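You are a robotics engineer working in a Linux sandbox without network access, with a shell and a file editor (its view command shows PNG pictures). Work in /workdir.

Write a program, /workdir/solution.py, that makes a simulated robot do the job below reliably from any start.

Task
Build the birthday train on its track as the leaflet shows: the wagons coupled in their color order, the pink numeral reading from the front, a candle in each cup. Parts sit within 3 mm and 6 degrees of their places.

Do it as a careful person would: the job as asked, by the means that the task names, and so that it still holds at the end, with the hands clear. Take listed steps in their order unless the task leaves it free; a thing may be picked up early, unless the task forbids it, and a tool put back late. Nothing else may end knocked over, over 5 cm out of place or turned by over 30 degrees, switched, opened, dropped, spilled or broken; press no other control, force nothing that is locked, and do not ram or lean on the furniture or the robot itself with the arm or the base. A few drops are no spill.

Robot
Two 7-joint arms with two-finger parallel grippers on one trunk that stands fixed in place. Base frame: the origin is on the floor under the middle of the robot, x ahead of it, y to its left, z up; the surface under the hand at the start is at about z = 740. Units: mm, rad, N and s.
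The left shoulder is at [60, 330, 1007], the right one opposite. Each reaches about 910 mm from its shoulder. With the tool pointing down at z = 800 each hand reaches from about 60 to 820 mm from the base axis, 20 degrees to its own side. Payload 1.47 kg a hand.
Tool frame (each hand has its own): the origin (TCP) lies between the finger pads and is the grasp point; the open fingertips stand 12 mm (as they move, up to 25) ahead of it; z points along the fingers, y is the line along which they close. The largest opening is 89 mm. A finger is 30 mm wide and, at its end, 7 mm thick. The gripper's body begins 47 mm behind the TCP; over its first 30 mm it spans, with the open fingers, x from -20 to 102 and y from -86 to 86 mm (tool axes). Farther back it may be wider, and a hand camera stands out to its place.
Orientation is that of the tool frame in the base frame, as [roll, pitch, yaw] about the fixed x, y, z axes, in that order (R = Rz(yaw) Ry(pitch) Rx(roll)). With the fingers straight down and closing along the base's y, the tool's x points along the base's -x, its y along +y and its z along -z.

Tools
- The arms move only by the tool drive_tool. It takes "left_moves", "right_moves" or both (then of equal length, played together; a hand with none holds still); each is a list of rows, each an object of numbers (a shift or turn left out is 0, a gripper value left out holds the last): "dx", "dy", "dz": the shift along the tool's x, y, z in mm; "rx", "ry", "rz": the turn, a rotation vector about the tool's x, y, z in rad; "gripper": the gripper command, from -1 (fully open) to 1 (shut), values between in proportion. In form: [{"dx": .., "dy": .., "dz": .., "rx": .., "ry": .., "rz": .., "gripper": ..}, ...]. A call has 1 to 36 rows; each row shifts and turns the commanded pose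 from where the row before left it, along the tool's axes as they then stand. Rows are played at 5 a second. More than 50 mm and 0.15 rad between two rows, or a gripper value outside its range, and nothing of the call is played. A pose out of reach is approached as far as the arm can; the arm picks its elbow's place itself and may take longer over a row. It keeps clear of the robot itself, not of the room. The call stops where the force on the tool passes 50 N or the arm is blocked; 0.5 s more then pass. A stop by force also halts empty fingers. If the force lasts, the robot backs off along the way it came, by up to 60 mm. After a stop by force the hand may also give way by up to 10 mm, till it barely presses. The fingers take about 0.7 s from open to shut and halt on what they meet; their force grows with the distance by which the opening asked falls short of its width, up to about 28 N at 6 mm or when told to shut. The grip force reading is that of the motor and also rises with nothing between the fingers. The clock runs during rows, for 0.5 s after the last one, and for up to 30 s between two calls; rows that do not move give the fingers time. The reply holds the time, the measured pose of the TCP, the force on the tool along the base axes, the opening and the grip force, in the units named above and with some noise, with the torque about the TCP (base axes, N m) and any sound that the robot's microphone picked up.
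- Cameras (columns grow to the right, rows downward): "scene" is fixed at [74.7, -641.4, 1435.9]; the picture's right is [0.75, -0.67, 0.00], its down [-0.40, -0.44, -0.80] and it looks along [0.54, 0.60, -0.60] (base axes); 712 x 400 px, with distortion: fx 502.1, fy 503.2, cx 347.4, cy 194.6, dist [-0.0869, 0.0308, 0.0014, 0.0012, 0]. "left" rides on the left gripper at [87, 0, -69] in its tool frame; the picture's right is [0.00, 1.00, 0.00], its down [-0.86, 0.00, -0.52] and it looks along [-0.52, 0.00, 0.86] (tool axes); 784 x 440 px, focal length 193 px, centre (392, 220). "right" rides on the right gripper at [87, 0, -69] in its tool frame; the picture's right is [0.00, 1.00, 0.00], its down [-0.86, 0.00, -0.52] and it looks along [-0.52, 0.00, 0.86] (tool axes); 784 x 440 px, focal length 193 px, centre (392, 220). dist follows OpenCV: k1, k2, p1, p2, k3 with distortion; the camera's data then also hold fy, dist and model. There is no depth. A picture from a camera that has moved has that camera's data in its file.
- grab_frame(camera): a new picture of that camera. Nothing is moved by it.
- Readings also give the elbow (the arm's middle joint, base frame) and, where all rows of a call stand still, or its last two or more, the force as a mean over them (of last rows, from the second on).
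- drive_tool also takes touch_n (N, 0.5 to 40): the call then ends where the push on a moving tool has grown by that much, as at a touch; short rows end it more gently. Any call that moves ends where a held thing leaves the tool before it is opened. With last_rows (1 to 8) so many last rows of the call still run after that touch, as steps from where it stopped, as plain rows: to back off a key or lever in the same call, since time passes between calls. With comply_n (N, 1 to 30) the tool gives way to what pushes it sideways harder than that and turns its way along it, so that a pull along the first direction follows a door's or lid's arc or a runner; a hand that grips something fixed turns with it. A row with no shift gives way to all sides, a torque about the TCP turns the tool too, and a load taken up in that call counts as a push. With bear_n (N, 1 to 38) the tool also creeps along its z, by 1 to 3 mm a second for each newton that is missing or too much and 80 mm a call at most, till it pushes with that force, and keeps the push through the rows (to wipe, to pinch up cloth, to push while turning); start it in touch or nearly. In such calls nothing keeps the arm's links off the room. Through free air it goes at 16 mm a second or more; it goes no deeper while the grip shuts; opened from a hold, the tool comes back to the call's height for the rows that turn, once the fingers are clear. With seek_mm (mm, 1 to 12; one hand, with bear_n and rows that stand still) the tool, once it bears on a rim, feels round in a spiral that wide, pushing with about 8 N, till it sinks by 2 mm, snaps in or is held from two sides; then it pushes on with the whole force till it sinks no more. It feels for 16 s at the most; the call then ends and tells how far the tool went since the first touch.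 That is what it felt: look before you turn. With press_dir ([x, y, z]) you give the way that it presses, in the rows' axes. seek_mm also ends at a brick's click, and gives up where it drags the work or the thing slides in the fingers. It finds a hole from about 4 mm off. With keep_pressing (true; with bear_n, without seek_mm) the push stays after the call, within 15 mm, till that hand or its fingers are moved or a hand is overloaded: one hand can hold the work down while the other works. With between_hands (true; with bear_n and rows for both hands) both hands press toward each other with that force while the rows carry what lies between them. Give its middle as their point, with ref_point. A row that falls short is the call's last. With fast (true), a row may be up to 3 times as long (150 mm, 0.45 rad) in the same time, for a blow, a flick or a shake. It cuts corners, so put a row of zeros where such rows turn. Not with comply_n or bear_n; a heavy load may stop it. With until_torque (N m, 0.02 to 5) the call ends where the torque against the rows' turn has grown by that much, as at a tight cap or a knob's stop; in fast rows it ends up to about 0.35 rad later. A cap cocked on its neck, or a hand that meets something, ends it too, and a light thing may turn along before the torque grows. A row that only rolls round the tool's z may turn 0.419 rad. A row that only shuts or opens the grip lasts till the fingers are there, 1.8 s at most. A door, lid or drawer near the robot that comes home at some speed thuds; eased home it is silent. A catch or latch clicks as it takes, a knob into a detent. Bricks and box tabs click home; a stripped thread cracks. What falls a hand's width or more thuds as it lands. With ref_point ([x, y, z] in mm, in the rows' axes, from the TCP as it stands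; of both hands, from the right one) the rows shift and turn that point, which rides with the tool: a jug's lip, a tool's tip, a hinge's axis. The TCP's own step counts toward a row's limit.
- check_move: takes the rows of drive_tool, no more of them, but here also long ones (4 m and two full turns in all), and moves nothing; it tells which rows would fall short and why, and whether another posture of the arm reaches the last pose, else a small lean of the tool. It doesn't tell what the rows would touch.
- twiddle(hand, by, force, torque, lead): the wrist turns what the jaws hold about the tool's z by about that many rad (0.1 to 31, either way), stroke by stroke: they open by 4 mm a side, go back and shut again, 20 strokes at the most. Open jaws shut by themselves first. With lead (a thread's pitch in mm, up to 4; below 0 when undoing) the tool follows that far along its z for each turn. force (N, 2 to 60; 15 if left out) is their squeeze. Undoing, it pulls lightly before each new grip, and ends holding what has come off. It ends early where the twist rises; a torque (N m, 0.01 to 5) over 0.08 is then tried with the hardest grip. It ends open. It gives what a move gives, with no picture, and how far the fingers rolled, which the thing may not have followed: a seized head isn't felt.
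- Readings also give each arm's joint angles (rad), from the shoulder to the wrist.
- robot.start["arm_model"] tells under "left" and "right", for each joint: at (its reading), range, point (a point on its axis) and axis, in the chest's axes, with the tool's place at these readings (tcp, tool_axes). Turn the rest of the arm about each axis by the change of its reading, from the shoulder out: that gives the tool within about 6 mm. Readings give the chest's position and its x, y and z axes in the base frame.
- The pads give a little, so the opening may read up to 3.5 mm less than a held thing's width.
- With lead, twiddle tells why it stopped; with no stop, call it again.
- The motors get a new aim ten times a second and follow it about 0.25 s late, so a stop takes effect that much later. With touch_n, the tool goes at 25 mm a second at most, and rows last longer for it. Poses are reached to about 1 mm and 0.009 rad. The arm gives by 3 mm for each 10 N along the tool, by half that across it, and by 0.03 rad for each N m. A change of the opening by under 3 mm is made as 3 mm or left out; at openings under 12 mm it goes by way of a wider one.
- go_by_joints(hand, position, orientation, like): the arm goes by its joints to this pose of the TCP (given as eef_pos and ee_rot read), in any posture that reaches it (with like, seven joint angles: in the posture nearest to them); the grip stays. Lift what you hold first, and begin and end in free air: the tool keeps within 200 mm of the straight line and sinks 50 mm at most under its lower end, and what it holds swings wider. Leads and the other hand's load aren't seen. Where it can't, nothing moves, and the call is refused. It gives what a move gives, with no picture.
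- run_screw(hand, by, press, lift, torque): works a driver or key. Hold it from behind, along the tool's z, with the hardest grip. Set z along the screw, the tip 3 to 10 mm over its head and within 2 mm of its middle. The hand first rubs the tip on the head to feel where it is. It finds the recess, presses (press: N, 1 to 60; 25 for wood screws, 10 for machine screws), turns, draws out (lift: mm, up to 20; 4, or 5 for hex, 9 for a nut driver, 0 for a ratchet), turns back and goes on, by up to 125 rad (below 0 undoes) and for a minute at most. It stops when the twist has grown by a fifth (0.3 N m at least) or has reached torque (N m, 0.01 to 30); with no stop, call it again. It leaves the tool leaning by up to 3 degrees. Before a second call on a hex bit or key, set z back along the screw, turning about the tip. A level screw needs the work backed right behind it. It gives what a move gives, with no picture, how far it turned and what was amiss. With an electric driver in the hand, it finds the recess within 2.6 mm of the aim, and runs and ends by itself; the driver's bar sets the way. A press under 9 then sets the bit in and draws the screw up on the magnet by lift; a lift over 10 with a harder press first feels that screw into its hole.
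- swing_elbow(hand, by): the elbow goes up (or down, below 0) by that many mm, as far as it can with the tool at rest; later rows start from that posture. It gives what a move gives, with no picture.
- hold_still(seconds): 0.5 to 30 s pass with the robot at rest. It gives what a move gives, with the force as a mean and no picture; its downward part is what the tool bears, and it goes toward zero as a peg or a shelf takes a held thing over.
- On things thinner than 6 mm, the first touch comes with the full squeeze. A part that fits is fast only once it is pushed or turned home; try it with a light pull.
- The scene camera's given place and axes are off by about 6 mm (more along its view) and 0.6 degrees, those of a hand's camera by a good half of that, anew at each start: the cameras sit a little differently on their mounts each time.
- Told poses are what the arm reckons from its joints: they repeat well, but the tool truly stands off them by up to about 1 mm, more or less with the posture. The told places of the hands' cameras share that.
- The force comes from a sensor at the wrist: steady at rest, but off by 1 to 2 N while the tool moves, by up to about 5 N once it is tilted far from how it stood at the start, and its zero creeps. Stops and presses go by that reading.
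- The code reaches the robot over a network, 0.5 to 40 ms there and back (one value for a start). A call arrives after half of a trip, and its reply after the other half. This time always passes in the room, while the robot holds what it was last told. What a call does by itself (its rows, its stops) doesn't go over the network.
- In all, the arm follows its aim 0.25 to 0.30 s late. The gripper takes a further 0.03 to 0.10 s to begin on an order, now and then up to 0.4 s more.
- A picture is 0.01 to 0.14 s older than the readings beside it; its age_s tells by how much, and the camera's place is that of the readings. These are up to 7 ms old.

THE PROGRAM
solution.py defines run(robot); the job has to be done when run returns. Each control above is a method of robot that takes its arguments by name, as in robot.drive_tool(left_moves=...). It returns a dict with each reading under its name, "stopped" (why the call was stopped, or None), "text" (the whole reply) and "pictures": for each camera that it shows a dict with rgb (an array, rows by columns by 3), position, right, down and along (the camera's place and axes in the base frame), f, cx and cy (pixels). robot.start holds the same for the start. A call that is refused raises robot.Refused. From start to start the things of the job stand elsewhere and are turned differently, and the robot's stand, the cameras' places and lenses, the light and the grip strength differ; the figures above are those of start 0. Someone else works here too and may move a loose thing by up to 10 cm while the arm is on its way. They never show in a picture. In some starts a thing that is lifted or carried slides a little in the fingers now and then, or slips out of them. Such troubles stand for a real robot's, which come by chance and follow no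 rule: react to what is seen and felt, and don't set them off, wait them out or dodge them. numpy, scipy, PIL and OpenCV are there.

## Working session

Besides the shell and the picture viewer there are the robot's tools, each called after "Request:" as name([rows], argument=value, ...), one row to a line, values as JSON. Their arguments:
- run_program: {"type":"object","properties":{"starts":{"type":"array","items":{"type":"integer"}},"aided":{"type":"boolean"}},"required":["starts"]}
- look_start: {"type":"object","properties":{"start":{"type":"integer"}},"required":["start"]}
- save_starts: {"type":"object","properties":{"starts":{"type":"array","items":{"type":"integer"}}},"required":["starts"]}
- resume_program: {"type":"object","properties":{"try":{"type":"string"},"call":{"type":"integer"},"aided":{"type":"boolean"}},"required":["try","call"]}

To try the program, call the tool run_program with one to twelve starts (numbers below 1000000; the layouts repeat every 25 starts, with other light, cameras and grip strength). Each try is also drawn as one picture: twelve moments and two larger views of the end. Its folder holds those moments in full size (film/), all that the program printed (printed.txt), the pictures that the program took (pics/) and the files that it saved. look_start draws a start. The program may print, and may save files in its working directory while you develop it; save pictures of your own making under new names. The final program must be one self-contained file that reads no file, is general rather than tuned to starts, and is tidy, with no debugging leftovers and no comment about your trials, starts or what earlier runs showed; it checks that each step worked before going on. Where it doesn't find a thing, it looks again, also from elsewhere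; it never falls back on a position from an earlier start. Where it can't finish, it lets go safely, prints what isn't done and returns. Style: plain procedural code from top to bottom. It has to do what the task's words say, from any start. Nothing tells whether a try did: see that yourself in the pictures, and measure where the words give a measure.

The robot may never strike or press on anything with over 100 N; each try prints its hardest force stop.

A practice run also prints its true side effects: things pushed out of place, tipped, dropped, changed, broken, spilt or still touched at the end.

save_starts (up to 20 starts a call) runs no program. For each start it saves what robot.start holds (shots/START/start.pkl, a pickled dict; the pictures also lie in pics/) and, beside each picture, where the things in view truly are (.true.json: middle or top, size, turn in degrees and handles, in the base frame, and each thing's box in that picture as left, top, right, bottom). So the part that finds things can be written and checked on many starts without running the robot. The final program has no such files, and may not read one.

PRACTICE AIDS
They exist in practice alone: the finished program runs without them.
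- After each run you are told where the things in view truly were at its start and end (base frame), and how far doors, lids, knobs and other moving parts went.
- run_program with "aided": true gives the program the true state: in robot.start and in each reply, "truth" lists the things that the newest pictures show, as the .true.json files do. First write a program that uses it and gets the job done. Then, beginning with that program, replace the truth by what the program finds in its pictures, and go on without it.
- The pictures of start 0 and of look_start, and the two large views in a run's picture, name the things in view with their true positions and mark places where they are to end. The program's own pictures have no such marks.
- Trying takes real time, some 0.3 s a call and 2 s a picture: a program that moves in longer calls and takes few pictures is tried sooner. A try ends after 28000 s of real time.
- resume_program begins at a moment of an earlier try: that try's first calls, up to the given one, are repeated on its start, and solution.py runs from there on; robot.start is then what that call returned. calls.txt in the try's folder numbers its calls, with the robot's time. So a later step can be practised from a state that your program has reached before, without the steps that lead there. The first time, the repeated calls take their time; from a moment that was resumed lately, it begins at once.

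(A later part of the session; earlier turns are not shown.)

```bash
cd /workdir && cat src/a_shapes.py src/c_fit.py
```

```text
"""Builds the birthday train on its track, step by step as the leaflet shows.

Every part has a shape model. The hand cameras find the parts by colour and
outline, a planner picks a hand and a grasp (setting a part down in between
where one grasp won't do), and each part is lowered by touch and looked at again.
Lengths are in mm, poses are 4 x 4 matrices in the base frame.
"""
import functools
import itertools

import cv2
import numpy as np
from scipy.ndimage import binary_closing, binary_dilation, binary_fill_holes, gaussian_filter1d
from scipy.spatial.transform import Rotation

TABLE = 740.0
HANDS = {'left': 1, 'right': -1}


class Setback(Exception):
    """A step didn't go as planned; look again and try anew."""


class Impasse(Exception):
    """The job can't be finished."""


def attempt(action, *arguments):
    """Whether the action went through without a setback."""
    try:
        action(*arguments)
    except Setback:
        return False
    return True


# ---------------------------------------------------------------- poses

def frame(x=0.0, y=0.0, z=0.0, yaw=0.0, pitch=0.0, roll=0.0):
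    """A pose from a position and angles in degrees."""
    a, b, c = np.radians([yaw, pitch, roll])
    ca, sa, cb, sb, cc, sc = np.cos(a), np.sin(a), np.cos(b), np.sin(b), np.cos(c), np.sin(c)
    return np.array([[ca * cb, ca * sb * sc - sa * cc, ca * sb * cc + sa * sc, x],
                     [sa * cb, sa * sb * sc + ca * cc, sa * sb * cc - ca * sc, y],
                     [-sb, cb * sc, cb * cc, z],
                     [0, 0, 0, 1]])


def level_frame(point, tool):
    """An upright frame at this point, with its y as near as may be along the tool's."""
    return frame(*point, np.degrees(np.arctan2(-tool[0, 1], tool[1, 1])))


def carry(pose, points):
    return np.asarray(points, float) @ pose[:3, :3].T + pose[:3, 3]


def inverse(pose):
    return np.linalg.inv(pose)


def shifted(pose, shift):
    return frame(*shift) @ pose


def turned(pose, rotation_vector, pivot):
    turn = np.eye(4)
    turn[:3, :3] = Rotation.from_rotvec(rotation_vector).as_matrix()
    turn[:3, 3] = pivot - turn[:3, :3] @ pivot
    return turn @ pose


def turn_between(a, b):
    """The rotation vector, in base axes, that turns pose a into pose b."""
    return Rotation.from_matrix(b[:3, :3] @ a[:3, :3].T).as_rotvec()


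def length(vectors):
    return np.linalg.norm(vectors, axis=-1)


def unit(vectors):
    return vectors / np.maximum(length(vectors), 1e-9)[..., None]


# ---------------------------------------------------------------- shapes
# A shape is a list of convex pieces. A piece is a colour and two rings of points.
# A part's origin is the middle of its foot, and its x points to the train's rear.

def rectangle(x0, x1, width, z, y=0.0):
    return np.array([[x0, y - width / 2, z], [x1, y - width / 2, z],
                     [x1, y + width / 2, z], [x0, y + width / 2, z]], float)


def circle(x, diameter, z, corners=24):
    angles = np.arange(corners) * 2 * np.pi / corners
    radius = diameter / 2 * (1 + 3.3 / corners ** 2)
    return np.stack([x + radius * np.cos(angles), radius * np.sin(angles), np.full(corners, z)], 1)


def box(colour, x0, x1, width, z0, z1, y=0.0):
    return colour, rectangle(x0, x1, width, z0, y), rectangle(x0, x1, width, z1, y)


def cone(colour, x, d0, d1, z0, z1):
    return colour, circle(x, d0, z0), circle(x, d1, z1)


def hoop(x, diameter, z):
    return circle(0, diameter, x)[:, [2, 0, 1]] + [0, 0, z]


def barrel(colour, x0, x1, diameter, z):
    return colour, hoop(x0, diameter, z), hoop(x1, diameter, z)


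def wheels(xs, z):
    return [('black', *(circle(0, 24, side * y, 16)[:, [1, 2, 0]] + [x, 0, z] for y in (20.5, 26.5)))
            for x in xs for side in (-1, 1)]


def prism(colour, outline, axis, lo, hi):
    return (colour, *(np.insert(np.array(outline, float), axis, end, axis=1) for end in (lo, hi)))


def face_plane(corners, inside):
    middle = corners.mean(0)
    normal = unit(np.cross(corners - middle, np.roll(corners, -1, 0) - middle).sum(0))
    normal *= np.sign(normal @ (middle - inside))
    return np.append(normal, normal @ middle)


def shape(pieces, rounded=(), rims=()):
    """Faces and edges of the pieces. Rounded pieces get no edges; rims are mouths of holes and painted hoops."""
    planes, edges = [], []
    for index, (colour, low, high) in enumerate([*pieces, *rounded]):
        inside, count = np.vstack([low, high]).mean(0), len(low)
        ends = [face_plane(low, inside), face_plane(high, inside)]
        sides = [face_plane(np.array([low[i - 1], low[i], high[i], high[i - 1]]), inside) for i in range(count)]
        planes.append(np.array(ends + sides))
        for i in range(count if index < len(pieces) else 0):
            for a, b, face, other in ((low[i - 1], low[i], ends[0], sides[i]),
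                                      (high[i - 1], high[i], ends[1], sides[i]),
                                      (low[i - 1], high[i - 1], sides[i - 1], sides[i])):
                edges.append((a, b, face[:3], other[:3], face[:3] @ other[:3] < 0.8, index, colour))
    for rim in rims:
        for a, b in zip(np.roll(rim, 1, 0), rim):
            out = unit((a + b) / 2 - rim.mean(0)) if np.ptp(rim[:, 2]) else np.array([0.0, 0.0, 1.0])
            edges.append((a + 0.15 * out, b + 0.15 * out, out, out, True, -1, pieces[0][0]))
    model = dict(zip(('a', 'b', 'face', 'other', 'sharp', 'piece', 'colour'), map(np.array, zip(*edges))))
    model['solids'] = [(colour, np.vstack([low, high])) for colour, low, high in [*pieces, *rounded]]
    model['planes'] = np.vstack(planes)
    model['first'] = np.cumsum([0] + [len(p) for p in planes[:-1]])
    model['points'] = np.vstack([points for _, points in model['solids']])
    model['middle'] = (model['points'].min(0) + model['points'].max(0)) / 2
    model['radius'] = length(model['points'] - model['middle']).max()
    return model


def depth_in(model, points):
    """How deep these points lie inside the model; negative outside."""
    outside = points @ model['planes'][:, :3].T - model['planes'][:, 3]
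    return -np.maximum.reduceat(outside, model['first'], axis=1).min(1)


def wagon(colour, holes):
    return shape([box(colour, -40, 40, 40, 11.2, 30), cone('gold', -51, 17.5, 17.5, 18, 21.6),
                  cone('gold', 51, 6, 6, 14.6, 27.2), *wheels((-24, 24), 12)],
                 [box('gold', 40, 57.5, 12, 12, 14.6)], [*holes, circle(-51, 8, 21.6)])


CUP_HOLES = [circle(-22, 19, 30), circle(22, 19, 30)]
SHAPES = {
    'track': shape([box('red', -52, 52, 40, 22, 42), box('wood', -66, 394, 36.4, 0, 16),
                    box('wood', -66, 394, 11, 0, 16, 34.5), box('wood', -66, 394, 11, 0, 16, -34.5),
                    cone('gold', 63, 6, 6, 27, 39.5), *wheels((-35, -9, 33.5), 23.5)],
                   [box('wood', -66, 394, 58, 0, 12), box('red', 26.5, 37.5, 11, 42, 56),
                    box('gold', 52, 69.5, 12, 24.5, 27), box('black', -64, -52, 34, 17, 28)],
                   [rectangle(-45.6, 5.4, 23.1, 42)]),
    'rack': shape([box('wood', -100, 100, 40, 0, 23)]),
    'boiler': shape([barrel('teal', -27.6, 28.1, 32, 24.5), box('teal', -25.6, 23.6, 22.3, 0, 17),
                     cone('teal', -15.7, 17, 17, 35, 42.7), cone('wood', -15.7, 7.2, 7.2, 42.7, 52.5)],
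                    [cone('gold', 11, 11.5, 9, 39, 50), barrel('gold', -33, -28, 9, 24.5)],
                    [hoop(x, 32.4, 24.5) for x in (-3.7, -1.2, 20.4, 22.9)]),
    'cab': shape([box('yellow', -17.7, 17.7, 35.4, 0, 42.4), box('red', -20, 20, 40, 43, 46)]),
    'stack': shape([cone('black', 0, 15.5, 15.5, 0, 12), cone('black', 0, 15.5, 25, 12, 22),
                    cone('black', 0, 25, 25, 22, 31.3)]),
    'purple': wagon('purple', [rectangle(-20.5, 20.5, 17, 30)]),
    'blue': wagon('blue', CUP_HOLES),
    'orange': wagon('orange', CUP_HOLES),
    'numeral': shape([box('pink', -20, 20, 15.4, 0, 11.8), box('pink', 3, 12.8, 11.7, 11.8, 64),
                      box('pink', -20, 20, 11.7, 23, 32),
                      prism('pink', [(-20, 32), (-10.5, 32), (3, 50.5), (3, 64)], 1, -5.85, 5.85)]),
    'cup': shape([cone('gold', 0, 22, 22, 11, 20), cone('gold', 0, 16.2, 16.2, 0, 11)], rims=[circle(0, 14.7, 20)]),
    'candle': shape([cone('white', 0, 12, 12, 1, 64)],
                    [cone('white', 0, 12, 3, 64, 71), cone('white', 0, 9, 11, 0, 1)]),
}

# The ways a part can come to rest on the table, as (pitch, roll); the first is upright.
ON_SIDE = [(0, 0), (0, 90), (0, -90), (0, 180)]
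RESTS = {'track': [(0, 0)], 'rack': [(0, 0)], 'boiler': [(0, 0), (0, 86), (0, -86), (90, 0)],
         'cab': [(0, 0), (87, 0), (180, 0)], 'stack': [(0, 0), (80, 0), (180, 0)],
         'cup': [(0, 0), (82, 0), (180, 0)], 'candle': [(0, 0), (90, 0)],
         'numeral': [(0, 0), (0, 92), (0, -92), (90, 0), (-90, 0)],
         'purple': ON_SIDE, 'blue': ON_SIDE, 'orange': ON_SIDE}
ROUND = ('stack', 'cup', 'candle')
WAGONS = ('purple', 'blue', 'orange')
FIXTURES = ('track', 'rack')
SYMMETRY = {'cab': 90, 'rack': 180}


def resting(kind, rest, yaw, x=0.0, y=0.0, z=TABLE):
    """The pose of a part that rests at height z with its first piece over (x, y)."""
    pose = frame(0, 0, 0, yaw, *rest)
    body = carry(pose, SHAPES[kind]['solids'][0][1]).mean(0)
    return shifted(pose, (x - body[0], y - body[1], z - carry(pose, SHAPES[kind]['points'])[:, 2].min()))


def distinct_yaws(kind, rest, step):
    if rest[0] % 180:
        return range(0, 360, step)
    return [0] if kind in ROUND else range(0, SYMMETRY.get(kind, 360), step)


def look_alikes(kind, pose, step=15):
    """The poses that leave the part looking the same."""
    if kind in ROUND and abs(pose[2, 2]) < 0.97:
        pose = pose @ frame(yaw=np.degrees(np.arctan2(pose[2, 1], pose[2, 0])))
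    return [pose @ frame(yaw=yaw) for yaw in range(0, 360, step if kind in ROUND else SYMMETRY.get(kind, 360))]


def nearest_alike(kind, pose, other):
    return max(look_alikes(kind, pose, 2), key=lambda alike: (alike[:3, :3] * other[:3, :3]).sum())


def middle_of(kind, pose):
    return carry(pose, SHAPES[kind]['middle'])


def apart(kind, pose, other):
    """The distance in mm and the angle in degrees between two poses of a part."""
    return (length(middle_of(kind, pose) - middle_of(kind, other)),
            np.degrees(length(turn_between(nearest_alike(kind, pose, other), other))))


def fingertip(gap):
    """How far the fingertips stand ahead of the TCP at this opening."""
    return np.sqrt(55 ** 2 - ((gap - 18) / 2) ** 2) - 30.3


@functools.lru_cache(maxsize=None)
def gripper_shape(gap):
    tip, pad = fingertip(gap), gap / 2
    pieces = [prism('white', [(-49, -90), (-49, -54), (-38, -46.5), (38, -46.5), (49, -54), (49, -90)], 0, -24, 24)]
    for side in (-1, 1):
        link = np.array([(pad + 2, tip - 46), (pad + 7, tip - 36), (pad + 17, tip - 38), (pad + 42, tip - 62),
                         (pad + 42, tip - 74), (8, -75)]) * [side, 1]
        pieces += [box('black', -15.5, 15.5, 7.4, tip - 42, tip, side * (pad + 3.7)),
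                   box('black', -8, 8, 14, tip - 52, tip - 11, side * (pad + 7)),
                   prism('black', link, 0, -14, 14)]
    return shape(pieces)


# ---------------------------------------------------------------- fitting a shape to edges

TRIALS = np.random.default_rng(0).standard_normal((3000, 6)) * np.linspace(0, 1.3, 3000)[:, None] ** 0.25


def hidden(model, pose, points, eye, own=None):
    """Which points lie inside or behind the model, as seen from eye; own is each point's own piece."""
    points, eye = carry(inverse(pose), points), carry(inverse(pose), eye)
    slope = (eye - points) @ model['planes'][:, :3].T
    reach = (model['planes'][:, 3] + 0.1 - points @ model['planes'][:, :3].T) / np.where(slope == 0, 1e-9, slope)
    enter = np.maximum.reduceat(np.where(slope < 0, reach, 0), model['first'], axis=1)
    leave = np.minimum.reduceat(np.where(slope >= 0, reach, 1), model['first'], axis=1)
    crossed = leave > np.maximum(enter, 0)
    if own is not None:
        crossed &= own[:, None] != np.arange(crossed.shape[1])
    return crossed.any(1)


def image_normals(view, points, tangents):
    along = project(view, points + 0.1 * tangents) - project(view, points)
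    return unit(along)[:, ::-1] * [-1, 1], length(along) / 0.1


def seen_edges(view, model, pose, others):
    """Points along the model's edges that this view can see, with their outward normals in the picture."""
    eye = view['pose'][:3, 3]
    sight = unit(carry(inverse(pose), eye) - (model['a'] + model['b']) / 2)
    facing, other = (sight * model['face']).sum(1), (sight * model['other']).sum(1)
    border = (facing > 0) != (other > 0)
    shown = border | (model['sharp'] & (facing > 0.12) & (other > 0.12))
    spans = length(model['b'] - model['a']) * shown * np.where(model['colour'] == 'wood', 0.25, 1)
    ends = np.cumsum(spans)
    step = max(2 * length(eye - pose[:3, 3]) / view['f'], ends[-1] / 700)
    marks = np.arange(step / 2, ends[-1], step)
    edge = np.searchsorted(ends, marks)
    runs = (model['b'] - model['a'])[edge]
    points = carry(pose, model['b'][edge] - runs * ((ends[edge] - marks) / spans[edge])[:, None])
    pixels = project(view, points)
    normals, stretch = image_normals(view, points, unit(runs) @ pose[:3, :3].T)
    outward = project(view, points + 0.1 * (model['face'] + model['other'])[edge] @ pose[:3, :3].T) - pixels
    normals *= np.where((normals * outward).sum(1) < 0, -1, 1)[:, None]
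    keep = (abs(pixels - view['centre']) < view['centre'] - 6).all(1) & (stretch > 0.1)
    keep &= ~hidden(model, pose, points, eye, model['piece'][edge])
    for other_model, other_pose in [(view['gripper'], view['tool']), *others]:
        if length(carry(other_pose, other_model['middle']) - eye) - other_model['radius'] < length(points - eye).max():
            keep[keep] = ~hidden(other_model, other_pose, points[keep], eye)
    return points[keep], normals[keep], model['colour'][edge][keep], border[edge][keep]


def edge_profiles(view, pixels, normals, reach):
    """The picture's contrast across each point, every half pixel from -reach to reach."""
    offsets = np.arange(-reach, reach + 0.1, 0.5)
    grid = pixels[:, None] + offsets[:, None] * normals[:, None]
    along = normals[:, None, ::-1] * [-1, 1]
    strips = [cv2.remap(view['rgb'], (grid + side * along).astype(np.float32), None, cv2.INTER_CUBIC,
                        borderMode=cv2.BORDER_REPLICATE) for side in (-0.8, 0, 0.8)]
    return 2 * length(gaussian_filter1d(np.mean(strips, 0), 1.2, axis=1, order=1)), grid


def nearest_peaks(contrast, appeal, radius):
    """The offset of the most likely edge within radius of each profile's middle, and its contrast."""
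    middle = contrast.shape[1] // 2
    offsets = (np.arange(1, 2 * middle) - middle) / 2
    peak = (contrast[:, 1:-1] > contrast[:, :-2]) & (contrast[:, 1:-1] >= contrast[:, 2:]) & (abs(offsets) <= radius)
    merit = peak * appeal[:, 1:-1] * np.exp(-(offsets / radius) ** 2)
    best, rows = merit.argmax(1), np.arange(len(contrast))
    before, at, after = (contrast[rows, best + i] for i in range(3))
    fraction = 0.25 * (before - after) / np.minimum(before - 2 * at + after, -1e-6)
    return offsets[best] + np.clip(fraction, -0.5, 0.5), at * (merit.max(1) > 0)


def pixel_gains(view, points, normals, pivot):
    """How far each point moves along its normal for a shift of the shape, and for a turn about pivot."""
    axes = view['pose'][:3, :3]
    local = (points - view['pose'][:3, 3]) @ axes
    toward = -(normals * local[:, :2]).sum(1) / local[:, 2]
    gain = view['f'] / local[:, 2:] * (np.column_stack([normals, toward]) @ axes.T)
    return np.hstack([gain, np.cross(points - pivot, gain)])


def edge_evidence(views, model, pose, others, pivot, reach):
    """Contrast, colour match, gains and border flags of all seen edge points, or None if few are seen."""
    found = []
    for view in views:
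        points, normals, colours, border = seen_edges(view, model, pose, others)
        if len(points) < 8:
            continue
        contrast, grid = edge_profiles(view, project(view, points), normals, reach)
        match = np.ones_like(contrast)
        for colour in set(colours[border]):
            chosen = border & (colours == colour)
            match[chosen] = lookup(view['colours'][colour], grid[chosen] - 1.5 * normals[chosen, None])
        found.append((contrast, match, pixel_gains(view, points, normals, pivot), border))
    return [np.concatenate(column) for column in zip(*found)] or None


def fit(views, kind, guess, spread, others=(), about=None):
    """The pose that best explains the edges, and the share of the outline that bears it out.

    spread tells how far the guess may be off, in mm along and degrees round the axes
    of the pose 'about' (by default the base axes, at the part's origin).
    """
    model, pose = SHAPES[kind], guess
    about = frame(*guess[:3, 3]) if about is None else about
    pivot = about[:3, 3]
    scale = np.kron(np.eye(2), about[:3, :3]) * np.append(spread[:3], np.radians(spread[3:]))
    state = np.zeros(6)
    for scatter, radius in ((1.0, 18), (0.25, 6), (0, 2.5), (0, 1.5), (0, 1.5)):
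        evidence = edge_evidence(views, model, pose, others, pivot + scale[:3] @ state, int(radius) + 3)
        if evidence is None:
            return guess, 0.0
        contrast, match, gains, border = evidence
        gains = gains @ scale
        appeal = np.sqrt(np.minimum(contrast, 30) / 30) * (0.4 + 0.6 * match)
        if scatter:
            steps = TRIALS * scatter
            index = np.rint(2 * gains @ steps.T + appeal.shape[1] // 2).astype(int).clip(0, appeal.shape[1] - 1)
            merit = np.take_along_axis(gaussian_filter1d(appeal, 0.5 + scatter, axis=1), index, 1).mean(0)
            state = state + steps[(merit - 0.003 * ((state + steps) ** 2).sum(1)).argmax()]
        else:
            offsets, strength = nearest_peaks(contrast, appeal, radius)
            step = np.zeros(6)
            for _ in range(4):
                misses = offsets - gains @ step
                weights = np.clip((strength - 2) / 12, 0, 1) / (1 + (misses / (0.3 * radius)) ** 2)
                weighted = gains.T * weights
                step = np.linalg.solve(weighted @ gains + np.eye(6), weighted @ offsets - state)
            state = state + step
        pose = shifted(turned(guess, scale[3:] @ state, pivot), scale[:3] @ state)
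    agrees = (strength > 3) & (abs(misses) < 0.9)
    coloured = match[:, match.shape[1] // 2 - 2:match.shape[1] // 2 + 1].max(1) > 0
    return pose, float((agrees * (0.4 + 0.6 * coloured))[border].sum() / max(border.sum(), 12))


def calibrate(pictures):
    """Where the camera truly sits on the hand, from the outline of the open gripper in these pictures."""
    stretches = np.vstack([GRIPPER_OUTLINE, GRIPPER_OUTLINE * [1, -1, 1, 1, -1, 1]])
    runs = np.repeat(stretches[:, 3:] - stretches[:, :3], 8, 0)
    points = np.repeat(stretches[:, :3], 8, 0) + runs * np.resize(np.arange(0.5, 8) / 8, len(runs))[:, None]
    view = dict(pose=CAMERA_MOUNT, f=pictures[0]['f'], centre=np.array([pictures[0]['cx'], pictures[0]['cy']]) - 0.5,
                rgb=np.mean([picture['rgb'] for picture in pictures], 0).astype(np.float32))
    dark = cv2.GaussianBlur(np.minimum(view['rgb'].mean(2), 70), (0, 0), 1.5)
    slopes = np.dstack([cv2.Sobel(dark, -1, 1, 0), cv2.Sobel(dark, -1, 0, 1)])
    shifts = np.array(list(itertools.product(np.arange(-14, 14.1), repeat=3)))
    across = lookup(slopes, project(view, points - shifts[:, None])) * image_normals(view, points, unit(runs))[0]
    state = np.append(shifts[abs(across.sum(2)).mean(1).argmax()], np.zeros(3))
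    stiffness = np.diag([0.0025] * 3 + [1600.0] * 3)
    for radius in (4, 3, 2, 1.5, 1.5, 1.5):
        view['pose'] = shifted(turned(CAMERA_MOUNT, state[3:], CAMERA_MOUNT[:3, 3]), state[:3])
        pixels, normals = project(view, points), image_normals(view, points, unit(runs))[0]
        contrast = edge_profiles(view, pixels, normals, 7)[0]
        offsets, strength = nearest_peaks(contrast, np.sqrt(contrast), radius)
        gains = -pixel_gains(view, points, normals, view['pose'][:3, 3])
        weighted = gains.T * (strength > 6) * (pixels[:, 1] < 435) / (1 + (offsets / (0.25 * radius)) ** 2)
        state += np.linalg.solve(weighted @ gains + stiffness, weighted @ offsets - stiffness @ state)
    mount = shifted(turned(CAMERA_MOUNT, state[3:], CAMERA_MOUNT[:3, 3]), state[:3])
    return mount, float(((strength > 6) & (abs(offsets) < 0.7)).mean())
```

```bash
cd /workdir && cat src/b_camera.py src/d_search.py src/e_room.py; cat trace_tail.py
```

```text
# ---------------------------------------------------------------- pictures

CAMERA_MOUNT = frame(86, 0, -70) @ frame(pitch=-31.06) @ frame(yaw=90)
# Straight stretches of one half of the open gripper's outline, in the tool frame.
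GRIPPER_OUTLINE = np.array([
    [14.61, 47.41, 11.16, 14.60, 51.67, 11.16], [15.59, 51.51, 9.52, 15.60, 51.53, -3.55],
    [7.47, 58.51, -1.08, 7.50, 58.56, -22.39], [12.02, 44.48, 10.83, -7.69, 44.49, 10.82],
    [-14.72, 44.60, 6.95, -14.72, 44.59, -22.72], [7.26, 65.81, -34.79, 7.26, 75.67, -44.60],
    [23.87, 34.17, -47.04, 23.87, 38.26, -47.75], [23.87, 38.86, -47.89, 23.87, 42.95, -49.44],
    [23.86, 43.35, -49.66, 23.86, 45.94, -51.41], [23.86, 46.40, -51.74, 23.86, 47.89, -53.85],
    [23.86, 48.02, -54.21, 23.86, 48.60, -56.25], [23.86, 10.28, -46.58, 23.83, 28.05, -46.73]])
TABLE_SAMPLES = np.array(list(itertools.product(range(200, 800, 12), range(-540, 540, 12), [TABLE])))
TABLE_GREY = np.array([104.0, 112.0, 122.0])
# From which hue to which, and the least saturation.
HUES = {'red': (-15, 9, 0.42), 'orange': (10, 32, 0.45), 'wood': (26, 48, 0.17), 'gold': (22, 58, 0.5),
        'yellow': (36, 60, 0.42), 'teal': (160, 202, 0.35), 'blue': (206, 232, 0.38),
        'purple': (242, 285, 0.28), 'pink': (300, 343, 0.24)}


def square(size):
    return np.ones((size, size), np.uint8)


def project(view, points):
    local = (points - view['pose'][:3, 3]) @ view['pose'][:3, :3]
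    return view['centre'] + view['f'] * local[..., :2] / np.maximum(local[..., 2:], 1.0)


def ray_point(view, pixel, z):
    """Where the ray through this pixel comes down to height z."""
    ray = view['pose'][:3, :3] @ np.append((pixel - view['centre']) / view['f'], 1)
    return view['pose'][:3, 3] + ray * (z - view['pose'][2, 3]) / min(ray[2], -1e-3)


def lookup(image, pixels):
    """The image's values at these pixels, zero outside of it."""
    pixels = np.asarray(pixels, np.float32).reshape(len(pixels), -1, 2)
    return cv2.remap(image, pixels, None, cv2.INTER_NEAREST)


def fill(image, pixels, value):
    hull = cv2.convexHull(np.clip(pixels * 16, -1e6, 1e6).astype(np.int32))
    cv2.fillConvexPoly(image, hull, value, shift=4)


def silhouette(view, model, pose, grow, colours=None):
    mask = np.zeros(view['rgb'].shape[:2], np.uint8)
    for colour, points in model['solids']:
        if colours is None or colour in colours:
            fill(mask, project(view, carry(pose, points)), 1)
    return cv2.dilate(mask, square(2 * grow + 1))


def sort_colours(rgb):
    """A mask for each colour. Gold mirrors what is near, so its mask is wide; pure gold leaves out wood and orange."""
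    hue, saturation, value = cv2.split(cv2.cvtColor(cv2.GaussianBlur(rgb, (0, 0), 0.6), cv2.COLOR_RGB2HSV))
    masks = {name: ((hue - lo) % 360 < hi - lo) & (saturation > pale) & (value > 16)
             for name, (lo, hi, pale) in HUES.items()}
    masks['gold'] |= masks['wood'] & binary_dilation(masks['gold'], square(3))
    pure_gold = binary_fill_holes(binary_dilation((abs(hue - 49) < 10) & (saturation > 0.52) & (value > 16), square(3)))
    masks['pure gold'] = pure_gold & (masks['gold'] | masks['orange'])
    masks['wood'] &= saturation < 0.66
    masks['teal'] = binary_closing(masks['teal'], square(5))
    masks['black'] = (value < 62) & (saturation * value < 24)
    masks['white'] = (value > 75) & (saturation < 0.17) & ((saturation < 0.07) | (hue < 130))
    masks['table'] = (abs(hue - 212) < 17) & (abs(saturation - 0.19) < 0.09) & (value > 55) & (value < 175)
    return {name: mask.astype(np.uint8) for name, mask in masks.items()}


def make_view(picture, tool, mount, gap):
    """A picture with its camera's pose, balanced on the table's grey and sorted into colours."""
    view = dict(pose=tool @ mount, tool=tool, f=picture['f'], centre=np.array([picture['cx'], picture['cy']]) - 0.5,
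                rgb=np.asarray(picture['rgb'], np.float32), gripper=gripper_shape(gap))
    view['open'] = 1 - silhouette(view, view['gripper'], tool, 3)
    view['open'][:3] = view['open'][-3:] = view['open'][:, :3] = view['open'][:, -3:] = 0
    pixels = project(view, TABLE_SAMPLES)
    pixels = pixels[lookup(view['open'], pixels)[:, 0] > 0]
    if len(pixels) > 20:
        view['rgb'] = view['rgb'] * (TABLE_GREY / np.median(lookup(view['rgb'], pixels)[:, 0], 0)).astype(np.float32)
    view['colours'] = sort_colours(view['rgb'])
    view['blobs'] = dict(view['colours'], gold=view['colours']['pure gold'])
    return view


# ---------------------------------------------------------------- searching for a part

ALIKE = {'gold': ('gold', 'yellow'), 'wood': ('wood', 'gold', 'yellow', 'orange'),
         'yellow': ('yellow', 'gold'), 'orange': ('orange', 'gold', 'red')}


def unexplained(view, colour, others):
    """Pixels that show neither the gripper nor a known thing's piece of about this colour."""
    mask = view['open'].copy()
    for model, pose in others:
        if (carry(pose, model['middle']) - view['pose'][:3, 3]) @ view['pose'][:3, 2] > 30:
            mask &= 1 - silhouette(view, model, pose, 2, ALIKE.get(colour, (colour,)))
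    return mask


def blob_places(views, kind, masks, tumbled):
    """Where blobs of about the colour and size of the part's first piece lie.

    That is just over the table, or for a tumbled part at the height on which the views agree.
    """
    colour, corners = SHAPES[kind]['solids'][0]
    sides = np.sort(np.ptp(corners, axis=0))
    coloured = [view['blobs'][colour] & mask for view, mask in zip(views, masks)]
    blurred = [cv2.blur(pixels * np.float32(1), (9, 9)) for pixels in coloured] if tumbled else []
    heights = range(6, 110, 2) if tumbled else [corners[:, 2].mean() * 0.8]
    places = []
    for view, pixels in zip(views, coloured):
        _, _, stats, centres = cv2.connectedComponentsWithStats(pixels)
        for area, centre in zip(stats[1:, 4], centres[1:]):
            if area < 8:
                continue
            ray = np.array([ray_point(view, centre, TABLE + height) for height in heights])
            support = sum((lookup(blur, project(other, ray))[:, 0] for other, blur in zip(views, blurred)
                           if other is not view), np.zeros(len(ray)))
            place = ray[gaussian_filter1d(support, 3).argmax()]
            sight = place - view['pose'][:3, 3]
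            size = area * (sight @ view['pose'][:3, 2]) ** 3 / length(sight) / view['f'] ** 2 / (sides[1] * sides[2])
            if 0.15 < size < 6 and length(sight) < 750 and (support.max() > 0.4 or not tumbled):
                places.append((length(sight) / np.sqrt(min(size, 0.8)), *place))
    kept = []
    for _, *place in sorted(places):
        if all(length(np.subtract(place, other)) > 14 for other in kept):
            kept.append(np.array(place))
    return kept


def window(view, kind, mask, place):
    """A small copy of the part's colours round a place, with the camera that goes with it."""
    model = SHAPES[kind]
    reach = min(model['radius'], 130) + 24
    cube = place + np.array(list(itertools.product((-reach, reach), (-reach, reach), (-20, 40))))
    pixels = project(view, cube).clip(-60, np.array(mask.shape[::-1]) + 60)
    corner, extent = pixels.min(0), np.maximum(np.ptp(pixels, axis=0), 8)
    zoom = min(1.0, (60 + reach / 2) / extent.max())
    colours = list(dict.fromkeys(colour for colour, _ in model['solids']))
    layers = np.dstack([view['blobs'][colour] & mask for colour in colours[:3]] + [mask]).astype(np.float32)
    if zoom < 0.7:
        layers = cv2.blur(layers, (round(1 / zoom),) * 2)
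    size = tuple((extent * zoom).astype(int) + 1)
    layers = cv2.warpAffine(layers, np.column_stack([np.eye(2), -corner]) * zoom, size)
    return dict(pose=view['pose'], f=view['f'] * zoom, centre=(view['centre'] - corner) * zoom,
                colours=colours[:3], layers=layers)


def likeness(patch, kind, pose, slack):
    """How well the shape covers its colours when moved by up to slack mm: (hits, area, best pose)."""
    model, eye, layers = SHAPES[kind], patch['pose'][:3, 3], patch['layers']
    labels = np.zeros(layers.shape[:2], np.uint8)
    solids = [(colour, carry(pose, points)) for colour, points in model['solids'] if colour in patch['colours']]
    for colour, points in sorted(solids, key=lambda solid: (solid[0] != 'wood', -length(solid[1].mean(0) - eye))):
        fill(labels, project(patch, points), 1 + patch['colours'].index(colour))
    halo = (cv2.dilate(labels, square(7)) > 0) & (labels == 0)
    stencil = [(labels == i + 1) - 0.7 * halo * (i == 0 or colour != 'black')
               for i, colour in enumerate(patch['colours'])]
    middle = carry(pose, model['solids'][0][1]).mean(0)
    margin = int(np.clip(slack * patch['f'] / length(middle - eye), 1, 14))
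    padded = cv2.copyMakeBorder(layers, margin, margin, margin, margin, cv2.BORDER_CONSTANT)
    hits = cv2.matchTemplate(padded, np.dstack(stencil + [-0.3 * (labels > 0)]).astype(np.float32), cv2.TM_CCORR)
    row, column = np.unravel_index(hits.argmax(), hits.shape)
    seen = (padded[row:row + labels.shape[0], column:column + labels.shape[1], -1] * (labels > 0)).sum()
    moved = ray_point(patch, project(patch, middle) + [column - margin, row - margin], middle[2])
    whole = max((labels > 0).sum(), 1)
    return (hits.max() + 0.3 * seen) / max(seen, 0.75 * whole), seen / whole, shifted(pose, moved - middle)


def resting_poses(kind, place):
    """For each way to rest on the table, the part's poses at this place."""
    return [[resting(kind, rest, yaw, *place[:2]) for yaw in distinct_yaws(kind, rest, 15)] for rest in RESTS[kind]]


def tumbled_poses(kind, place):
    """The part turned every way round this place."""
    poses = np.tile(np.eye(4), (300 if kind in ROUND else 500 if kind == 'cab' else 1600, 1, 1))
    poses[:, :3, :3] = Rotation.from_quat(TRIALS[-len(poses):, :4]).as_matrix()
    return frame(*place) @ poses @ frame(*-SHAPES[kind]['solids'][0][1].mean(0))


def buried(kind, pose, others):
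    """The share of the part that would lie in the table or inside other things."""
    points = carry(pose, np.vstack([(2 * corners + corners.mean(0)) / 3 for _, corners in SHAPES[kind]['solids']]))
    depths = [depth_in(model, carry(inverse(other), points)) for model, other in others]
    return (np.max([TABLE - points[:, 2], *depths], 0) > 0.5).mean()


def best_pose(views, masks, kind, place, others, tumbled):
    """The score and pose of the best match for the part at about this place."""
    def merit(index):
        ring = place + SHAPES[kind]['solids'][0][1].std(0).max() * TRIALS[-60:, :3] * [1, 1, 0.5]
        return lookup(views[index]['open'], project(views[index], ring)).mean() ** 3 / length(
            place - views[index]['pose'][:3, 3])

    def cover(pose, slack):
        trials = [likeness(patch, kind, pose, slack) for patch in patches]
        return np.average([trial[0] for trial in trials], weights=[trial[1] ** 2 + 1e-3 for trial in trials])

    ranked = sorted(range(len(views)), key=merit, reverse=True)
    chosen = [index for index in ranked[:3] if merit(index) > 0.5 * merit(ranked[0])]
    if not chosen:
        return 0.0, None
    patches = [window(views[index], kind, masks[index], place) for index in chosen]
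    leaders = []
    for poses in [tumbled_poses(kind, place)] if tumbled else resting_poses(kind, place):
        trials = best_first([likeness(patches[0], kind, pose, 20) for pose in poses])[:80 if tumbled else 5]
        leaders += best_first([(cover(pose, 6), pose) for _, _, pose in trials])[:8 if tumbled else 2]
    results = [(0.0, None)]
    for rough, pose in leaders:
        if rough > max(best_first(leaders)[0][0] - 0.2, 0.15):
            upright = pose[2, 2] > 0.999 and not tumbled
            tilt = 0.05 if upright else 6
            for spread in [(4, 4, 4, 12, 12, 12)] * tumbled + [(3, 3, 0.7 if upright else 1.7, tilt, tilt, 7)]:
                pose, quality = fit([views[index] for index in chosen], kind, pose, spread, others)
            score = 0.5 * cover(pose, 2) + 0.5 * quality + 0.03 * upright - 0.02 * tumbled
            results.append((score - 0.8 * buried(kind, pose, others) * (kind not in FIXTURES), pose))
    return best_first(results)[0]


def best_first(results):
    return sorted(results, key=lambda result: -result[0])


def search(views, kind, others, allowed, tumbled=False):
    """Scores and poses, best first, of the parts of this kind that the views show where allowed(place) holds."""
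    masks = [unexplained(view, SHAPES[kind]['solids'][0][0], others) for view in views]
    places = [place for place in blob_places(views, kind, masks, tumbled) if allowed(place)]
    found = []
    for score, pose in best_first([best_pose(views, masks, kind, place, others, tumbled) for place in places]):
        if score > 0.25 and all(length(middle_of(kind, pose) - middle_of(kind, other)) > 20 for _, other in found):
            found.append((score, pose))
    return found


# ---------------------------------------------------------------- what stands in the way
# Maps hold heights over the table in cells of 1 mm: rows along x, columns along y.

MAP_SIZE = (1152, 1600)
MAP_CORNER = np.array([0.0, -800.0])


def cells(points):
    index = (np.asarray(points)[..., :2] - MAP_CORNER).astype(int)
    return index[..., 0].clip(0, MAP_SIZE[0] - 1), index[..., 1].clip(0, MAP_SIZE[1] - 1)


def heights_of(things):
    heights = np.zeros(MAP_SIZE, np.uint8)
    solids = [carry(thing['pose'], points) for thing in things for _, points in SHAPES[thing['kind']]['solids']]
    for points in sorted(solids, key=lambda solid: solid[:, 2].max()):
        fill(heights, (points[:, :2] - MAP_CORNER)[:, ::-1], max(1, round(points[:, 2].max() - TABLE)))
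    return heights


def bare_table(views):
    """The cells that these views show as bare table top."""
    x, y = np.mgrid[2:MAP_SIZE[0]:4, 2:MAP_SIZE[1]:4] + MAP_CORNER[:, None, None]
    grid = np.dstack([x, y, np.full(x.shape, TABLE)])
    bare = np.zeros(x.shape, np.uint8)
    for view in views:
        near = length(grid - view['pose'][:3, 3]) < 750
        bare |= lookup(view['colours']['table'] & view['open'], project(view, grid)) & near
    bare = cv2.morphologyEx(cv2.medianBlur(bare, 3), cv2.MORPH_OPEN, square(5))
    _, labels, stats, _ = cv2.connectedComponentsWithStats(bare, connectivity=4)
    largest = (labels == 1 + stats[1:, 4].argmax()) if len(stats) > 1 else bare
    return np.kron(largest, square(4)).astype(np.uint8)


def surroundings(bare, things):
    """Heights for the large areas that aren't the table: the leaning leaflet and all beyond the edges."""
    known = bare | (cv2.dilate(heights_of(things), square(21)) > 0)
    foreign = cv2.morphologyEx(1 - known, cv2.MORPH_OPEN, square(91)) > 0
    rows = np.arange(MAP_SIZE[0])[:, None]
    last_table = np.maximum.accumulate(np.where(foreign, -1, rows), axis=0)
    heights = np.where(last_table < 0, 1, np.minimum(1.8 * (rows - last_table), 255))
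    heights[:, (~foreign).sum(0) < 300] = 255
    return heights.astype(np.uint8)


def obstacle_maps(world, leave_out=None):
    """The heights of everything, widened for the fingers, for the hand's body and for the wrist."""
    heights = np.maximum(world['surroundings'], heights_of(known_things(world, leave_out)))
    return {name: cv2.dilate(heights, square(size)) for name, size in (('fingers', 5), ('body', 17), ('wrist', 101))}


def known_things(world, leave_out=None):
    return [thing for thing in world['things'] if thing['pose'] is not None and thing is not leave_out]


def shapes_of(things):
    return [(SHAPES[thing['kind']], thing['pose']) for thing in things]


def box_points(xs, ys, zs, spacing):
    """Points all over a box's surface."""
    axes = [np.linspace(lo, hi, int(np.ceil(abs(hi - lo) / spacing)) + 1) for lo, hi in (xs, ys, zs)]
    points = np.array(list(itertools.product(*axes)))
    return points[((points == points.min(0)) | (points == points.max(0))).any(1)]


@functools.lru_cache(maxsize=None)
def box_round(kind):
    points = SHAPES[kind]['points']
    return box_points(*zip(points.min(0), points.max(0)), 12)


@functools.lru_cache(maxsize=None)
def hand_points(width, opening):
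    """Points on the fingers, as they sweep between width and opening, and on the rest of the hand."""
    tip, inner, outer = fingertip(max(width, 18)), width / 2 + 1.5, opening / 2
    fingers = np.vstack([box_points((-15.5, 15.5), (inner, outer + 7.4), (tip - 13, tip), 6.5),
                         box_points((-15.5, 15.5), (inner, outer + 7.4), (tip - 42, tip - 23), 16),
                         box_points((-8, 8), (outer + 14, outer + 14), (tip - 35, tip - 11), 8)])
    links = np.vstack([box_points((-14, 14), (outer + out, outer + out), (tip - back, tip - back), 14)
                       for out, back in ((17, 38), (29, 50), (42, 62), (42, 76))])
    body = np.vstack([links, links * [1, -1, 1], box_points((-24, 24), (-48, 48), (-79, -47), 16),
                      box_points((-40, 40), (-50, 50), (-130, -90), 25),
                      box_points((54, 102), (-30, 30), (-79, -47), 16)])
    return np.vstack([fingers, fingers * [1, -1, 1]]), body


def posture(shoulder, tools):
    """For the elbow-up arm: its stretch, the wrist's twist and bend, and points along wrist and forearm."""
    along = tools[:, :3, 2]
    hub = wrist = tools[:, :3, 3] - 247 * along
    for _ in range(3):
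        arm = wrist - shoulder
        stretch = length(arm)
        fold = np.arccos(np.clip((stretch ** 2 + 351 ** 2 - 298 ** 2) / (2 * 351 * stretch), -1, 1))
        slope = np.arcsin(arm[:, 2] / stretch) - fold - 0.22
        forearm = np.column_stack([unit(arm[:, :2]) * np.cos(slope)[:, None], np.sin(slope)])
        offset = unit(forearm - (forearm * along).sum(1)[:, None] * along)
        wrist = hub - 76 * offset
    twist = -np.arctan2((offset * tools[:, :3, 1]).sum(1), (offset * tools[:, :3, 0]).sum(1))
    bend = np.arccos((forearm * along).sum(1).clip(-1, 1))
    return length(wrist - shoulder), twist, bend, np.stack([hub, hub + 80 * along, wrist, wrist - 90 * forearm], 1)


def height_over(heights, tools, points):
    points = points @ tools[:, :3, :3].transpose(0, 2, 1) + tools[:, None, :3, 3]
    return (points[..., 2] - heights[cells(points)]).min(1) - TABLE


def clearance(world, maps, hand, tools, width, opening):
    """How far the hand could sink from each of these poses before it meets something."""
    fingers, body = hand_points(round(width), round(opening))
    arm = posture(world['shoulder'][hand], tools)[3]
    return np.min([height_over(maps['fingers'], tools, fingers), height_over(maps['body'], tools, body) - 4,
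                   (arm[..., 2] - maps['wrist'][cells(arm)]).min(1) - TABLE - 62], 0)


# ================= development tracing (not part of the final program) =================
import pickle as _pickle, time as _time, traceback as _tb
_LOG = open('trace.txt', 'w'); _W = {}; _VIEWS = []; _FITS = []; _TRUTH = {}
_NAME = {'train track': 'track', 'engine boiler': 'boiler', 'smoke stack': 'stack', 'engine cab': 'cab', 'purple wagon': 'purple',
         'blue wagon': 'blue', 'orange wagon': 'orange', 'number four': 'numeral', 'candle cup': 'cup', 'birthday candle': 'candle'}
def _T(*a):
    print('%7.1f' % _W.get('clock', 0), *a, file=_LOG, flush=True)
def _P(p):
    if p is None: return 'None'
    e = Rotation.from_matrix(p[:3, :3]).as_euler('xyz', degrees=True)
    return '(%.1f %.1f %.1f | y%.1f p%.1f r%.1f)' % (*p[:3, 3], e[2], e[1], e[0])
def _true(kind, pose):
    c = [t for t in _W.get('truth', []) if _NAME.get(t['name']) == kind]
    if not c or pose is None: return ''
    m = carry(pose, {'track': (165, 0, 0), 'boiler': (-2.5, 0, 26.5)}.get(kind, SHAPES[kind]['middle']))
    t = min(c, key=lambda t: length(np.array(t['centre']) - m))
    d = m - t['centre']
    return ' TRUE err(%.1f %.1f %.1f) yaw %s' % (*d, t.get('yaw'))
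class _Robot:
    def __init__(s, r): s.r = r; s.start = r.start; s.Refused = r.Refused; s.n = 0; _W['truth'] = r.start.get('truth', [])
    def __getattr__(s, name):
        def call(**k):
            s.n += 1
            try: r = getattr(s.r, name)(**k)
            except s.r.Refused as e:
                _T('   #%d %s REFUSED %s' % (s.n, name, e)); raise
            _W['clock'] = r.get('clock', _W.get('clock', 0))
            if r.get('truth'): _W['truth'] = r['truth']
            if name == 'drive_tool':
                h = 'left' if 'left_moves' in k else 'right'; rows = k[h + '_moves']
                _T('   #%d %s %d rows %s -> %s gap %.1f F %s %s' % (s.n, h, len(rows), {a: b for a, b in k.items() if 'moves' not in a} or rows[-1].get('gripper', ''),
                   np.round(r[h + '_eef_pos'], 1), r[h + '_finger_gap'], np.round(r[h + '_force'], 1), r['stopped'] or ''),
                   *[l for l in r['text'].split('\n') if 'sound' in l.lower() or 'heard' in l.lower()])
            elif name == 'check_move': _T('   #%d check: %s' % (s.n, r['text'][:150].replace('\n', ' ')))
            elif name == 'go_by_joints': _T('   #%d joints %s %s' % (s.n, k['hand'], np.round(r[k['hand'] + '_joint angles'], 2)), r['stopped'] or '')
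            else: _T('   #%d %s' % (s.n, name), k)
            return r
        return call
def _wrap(name, after=None, before=None):
    f = globals()[name]
    def g(*a, **k):
        if before: _T(name, before(*a, **k))
        t = _time.process_time()
        r = f(*a, **k)
        if after: _T(' ', name, after(r, *a, **k), '[%.1fs]' % (_time.process_time() - t))
        return r
    globals()[name] = g
def _mv(r, picture, tool, mount, gap):
    r['id'] = len(_VIEWS); _VIEWS.append(1)
    ok, png = cv2.imencode('.png', np.asarray(picture['rgb']))
    _pickle.dump(dict(png=png, f=picture['f'], cx=picture['cx'], cy=picture['cy'], tool=tool, mount=mount, gap=gap, truth=_W.get('truth')), open('view%03d.pkl' % r['id'], 'wb'))
    return 'v%d %s' % (r['id'], _P(tool))
_wrap('make_view', _mv)
def _names(others):
    kinds = {id(m): k for k, m in SHAPES.items()}
    return [(kinds[id(m)], p) for m, p in others]
_fit = fit; _depth = [0]
def fit(views, kind, guess, spread, others=(), about=None):
    r = _fit(views, kind, guess, spread, others, about)
    if not _depth[0]:
        _FITS.append(dict(views=[v['id'] for v in views], kind=kind, guess=guess, spread=spread, others=_names(others), about=about, result=r))
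        d = r[0][:3, 3] - guess[:3, 3]
        _T('    fit%d %s v%s q%.2f %s moved(%.1f %.1f %.1f) %.1fdeg%s' % (len(_FITS) - 1, kind, [v['id'] for v in views], r[1], _P(r[0]), *d, np.degrees(length(turn_between(guess, r[0]))), _true(kind, r[0])))
    return r
_search = search
def search(views, kind, others, allowed, *a, **k):
    _depth[0] += 1; t = _time.process_time()
    r = _search(views, kind, others, allowed, *a, **k)
    _depth[0] -= 1
    _FITS.append(dict(views=[v['id'] for v in views], kind=kind, others=_names(others), result=r))
    _T('    search%d %s v%s [%.1fs]' % (len(_FITS) - 1, kind, [v['id'] for v in views], _time.process_time() - t))
    for s, p in r[:6]: _T('        %.2f %s%s' % (s, _P(p), _true(kind, p)))
    return r
_wrap('calibrate', lambda r, p: 'q%.2f %s' % (r[1], _P(r[0])))
_wrap('plan_transfer', lambda r, w, t, g: '%s %s final=%s w%s take%s give%s' % (t['kind'], r['hand'], r['leg'] == 'last', r['width'], _P(t['pose'] @ r['approach']), _P(r['target'] @ r['grasp'])))
_wrap('work_on', before=lambda w, s: '========== ' + s['name'])
for _n in ('rough_plan', 'pick_up', 'set_down', 'put_away', 'feel_in', 'let_go', 'take_stock', 'look_around', 'find_again', 'recover'):
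    _wrap(_n, before=lambda *a, **k: '')
_wrap('lower', lambda r, w, h, *a, **k: '%s %s' % (r, a))
_wrap('height_left', lambda r, *a: '%.1f' % r)
_wrap('sits_right', lambda r, w, t, *a: '%s %s' % (r, np.round(apart(t['kind'], t['pose'], place_of(w, t['step'])), 1)))
_init = Setback.__init__
def _si(s, *a):
    _T('!!!!! SETBACK', *a); Exception.__init__(s, *a)
Setback.__init__ = _si
_run = run
def run(robot):
    t = _time.time()
    try: _run(_Robot(robot))
    except Exception:
        _T(_tb.format_exc()); print(_tb.format_exc()[-1200:])
    _pickle.dump(_FITS, open('fits.pkl', 'wb'))
    print('clock %.0f real %.0f' % (_W.get('clock', 0), _time.time() - t))
```

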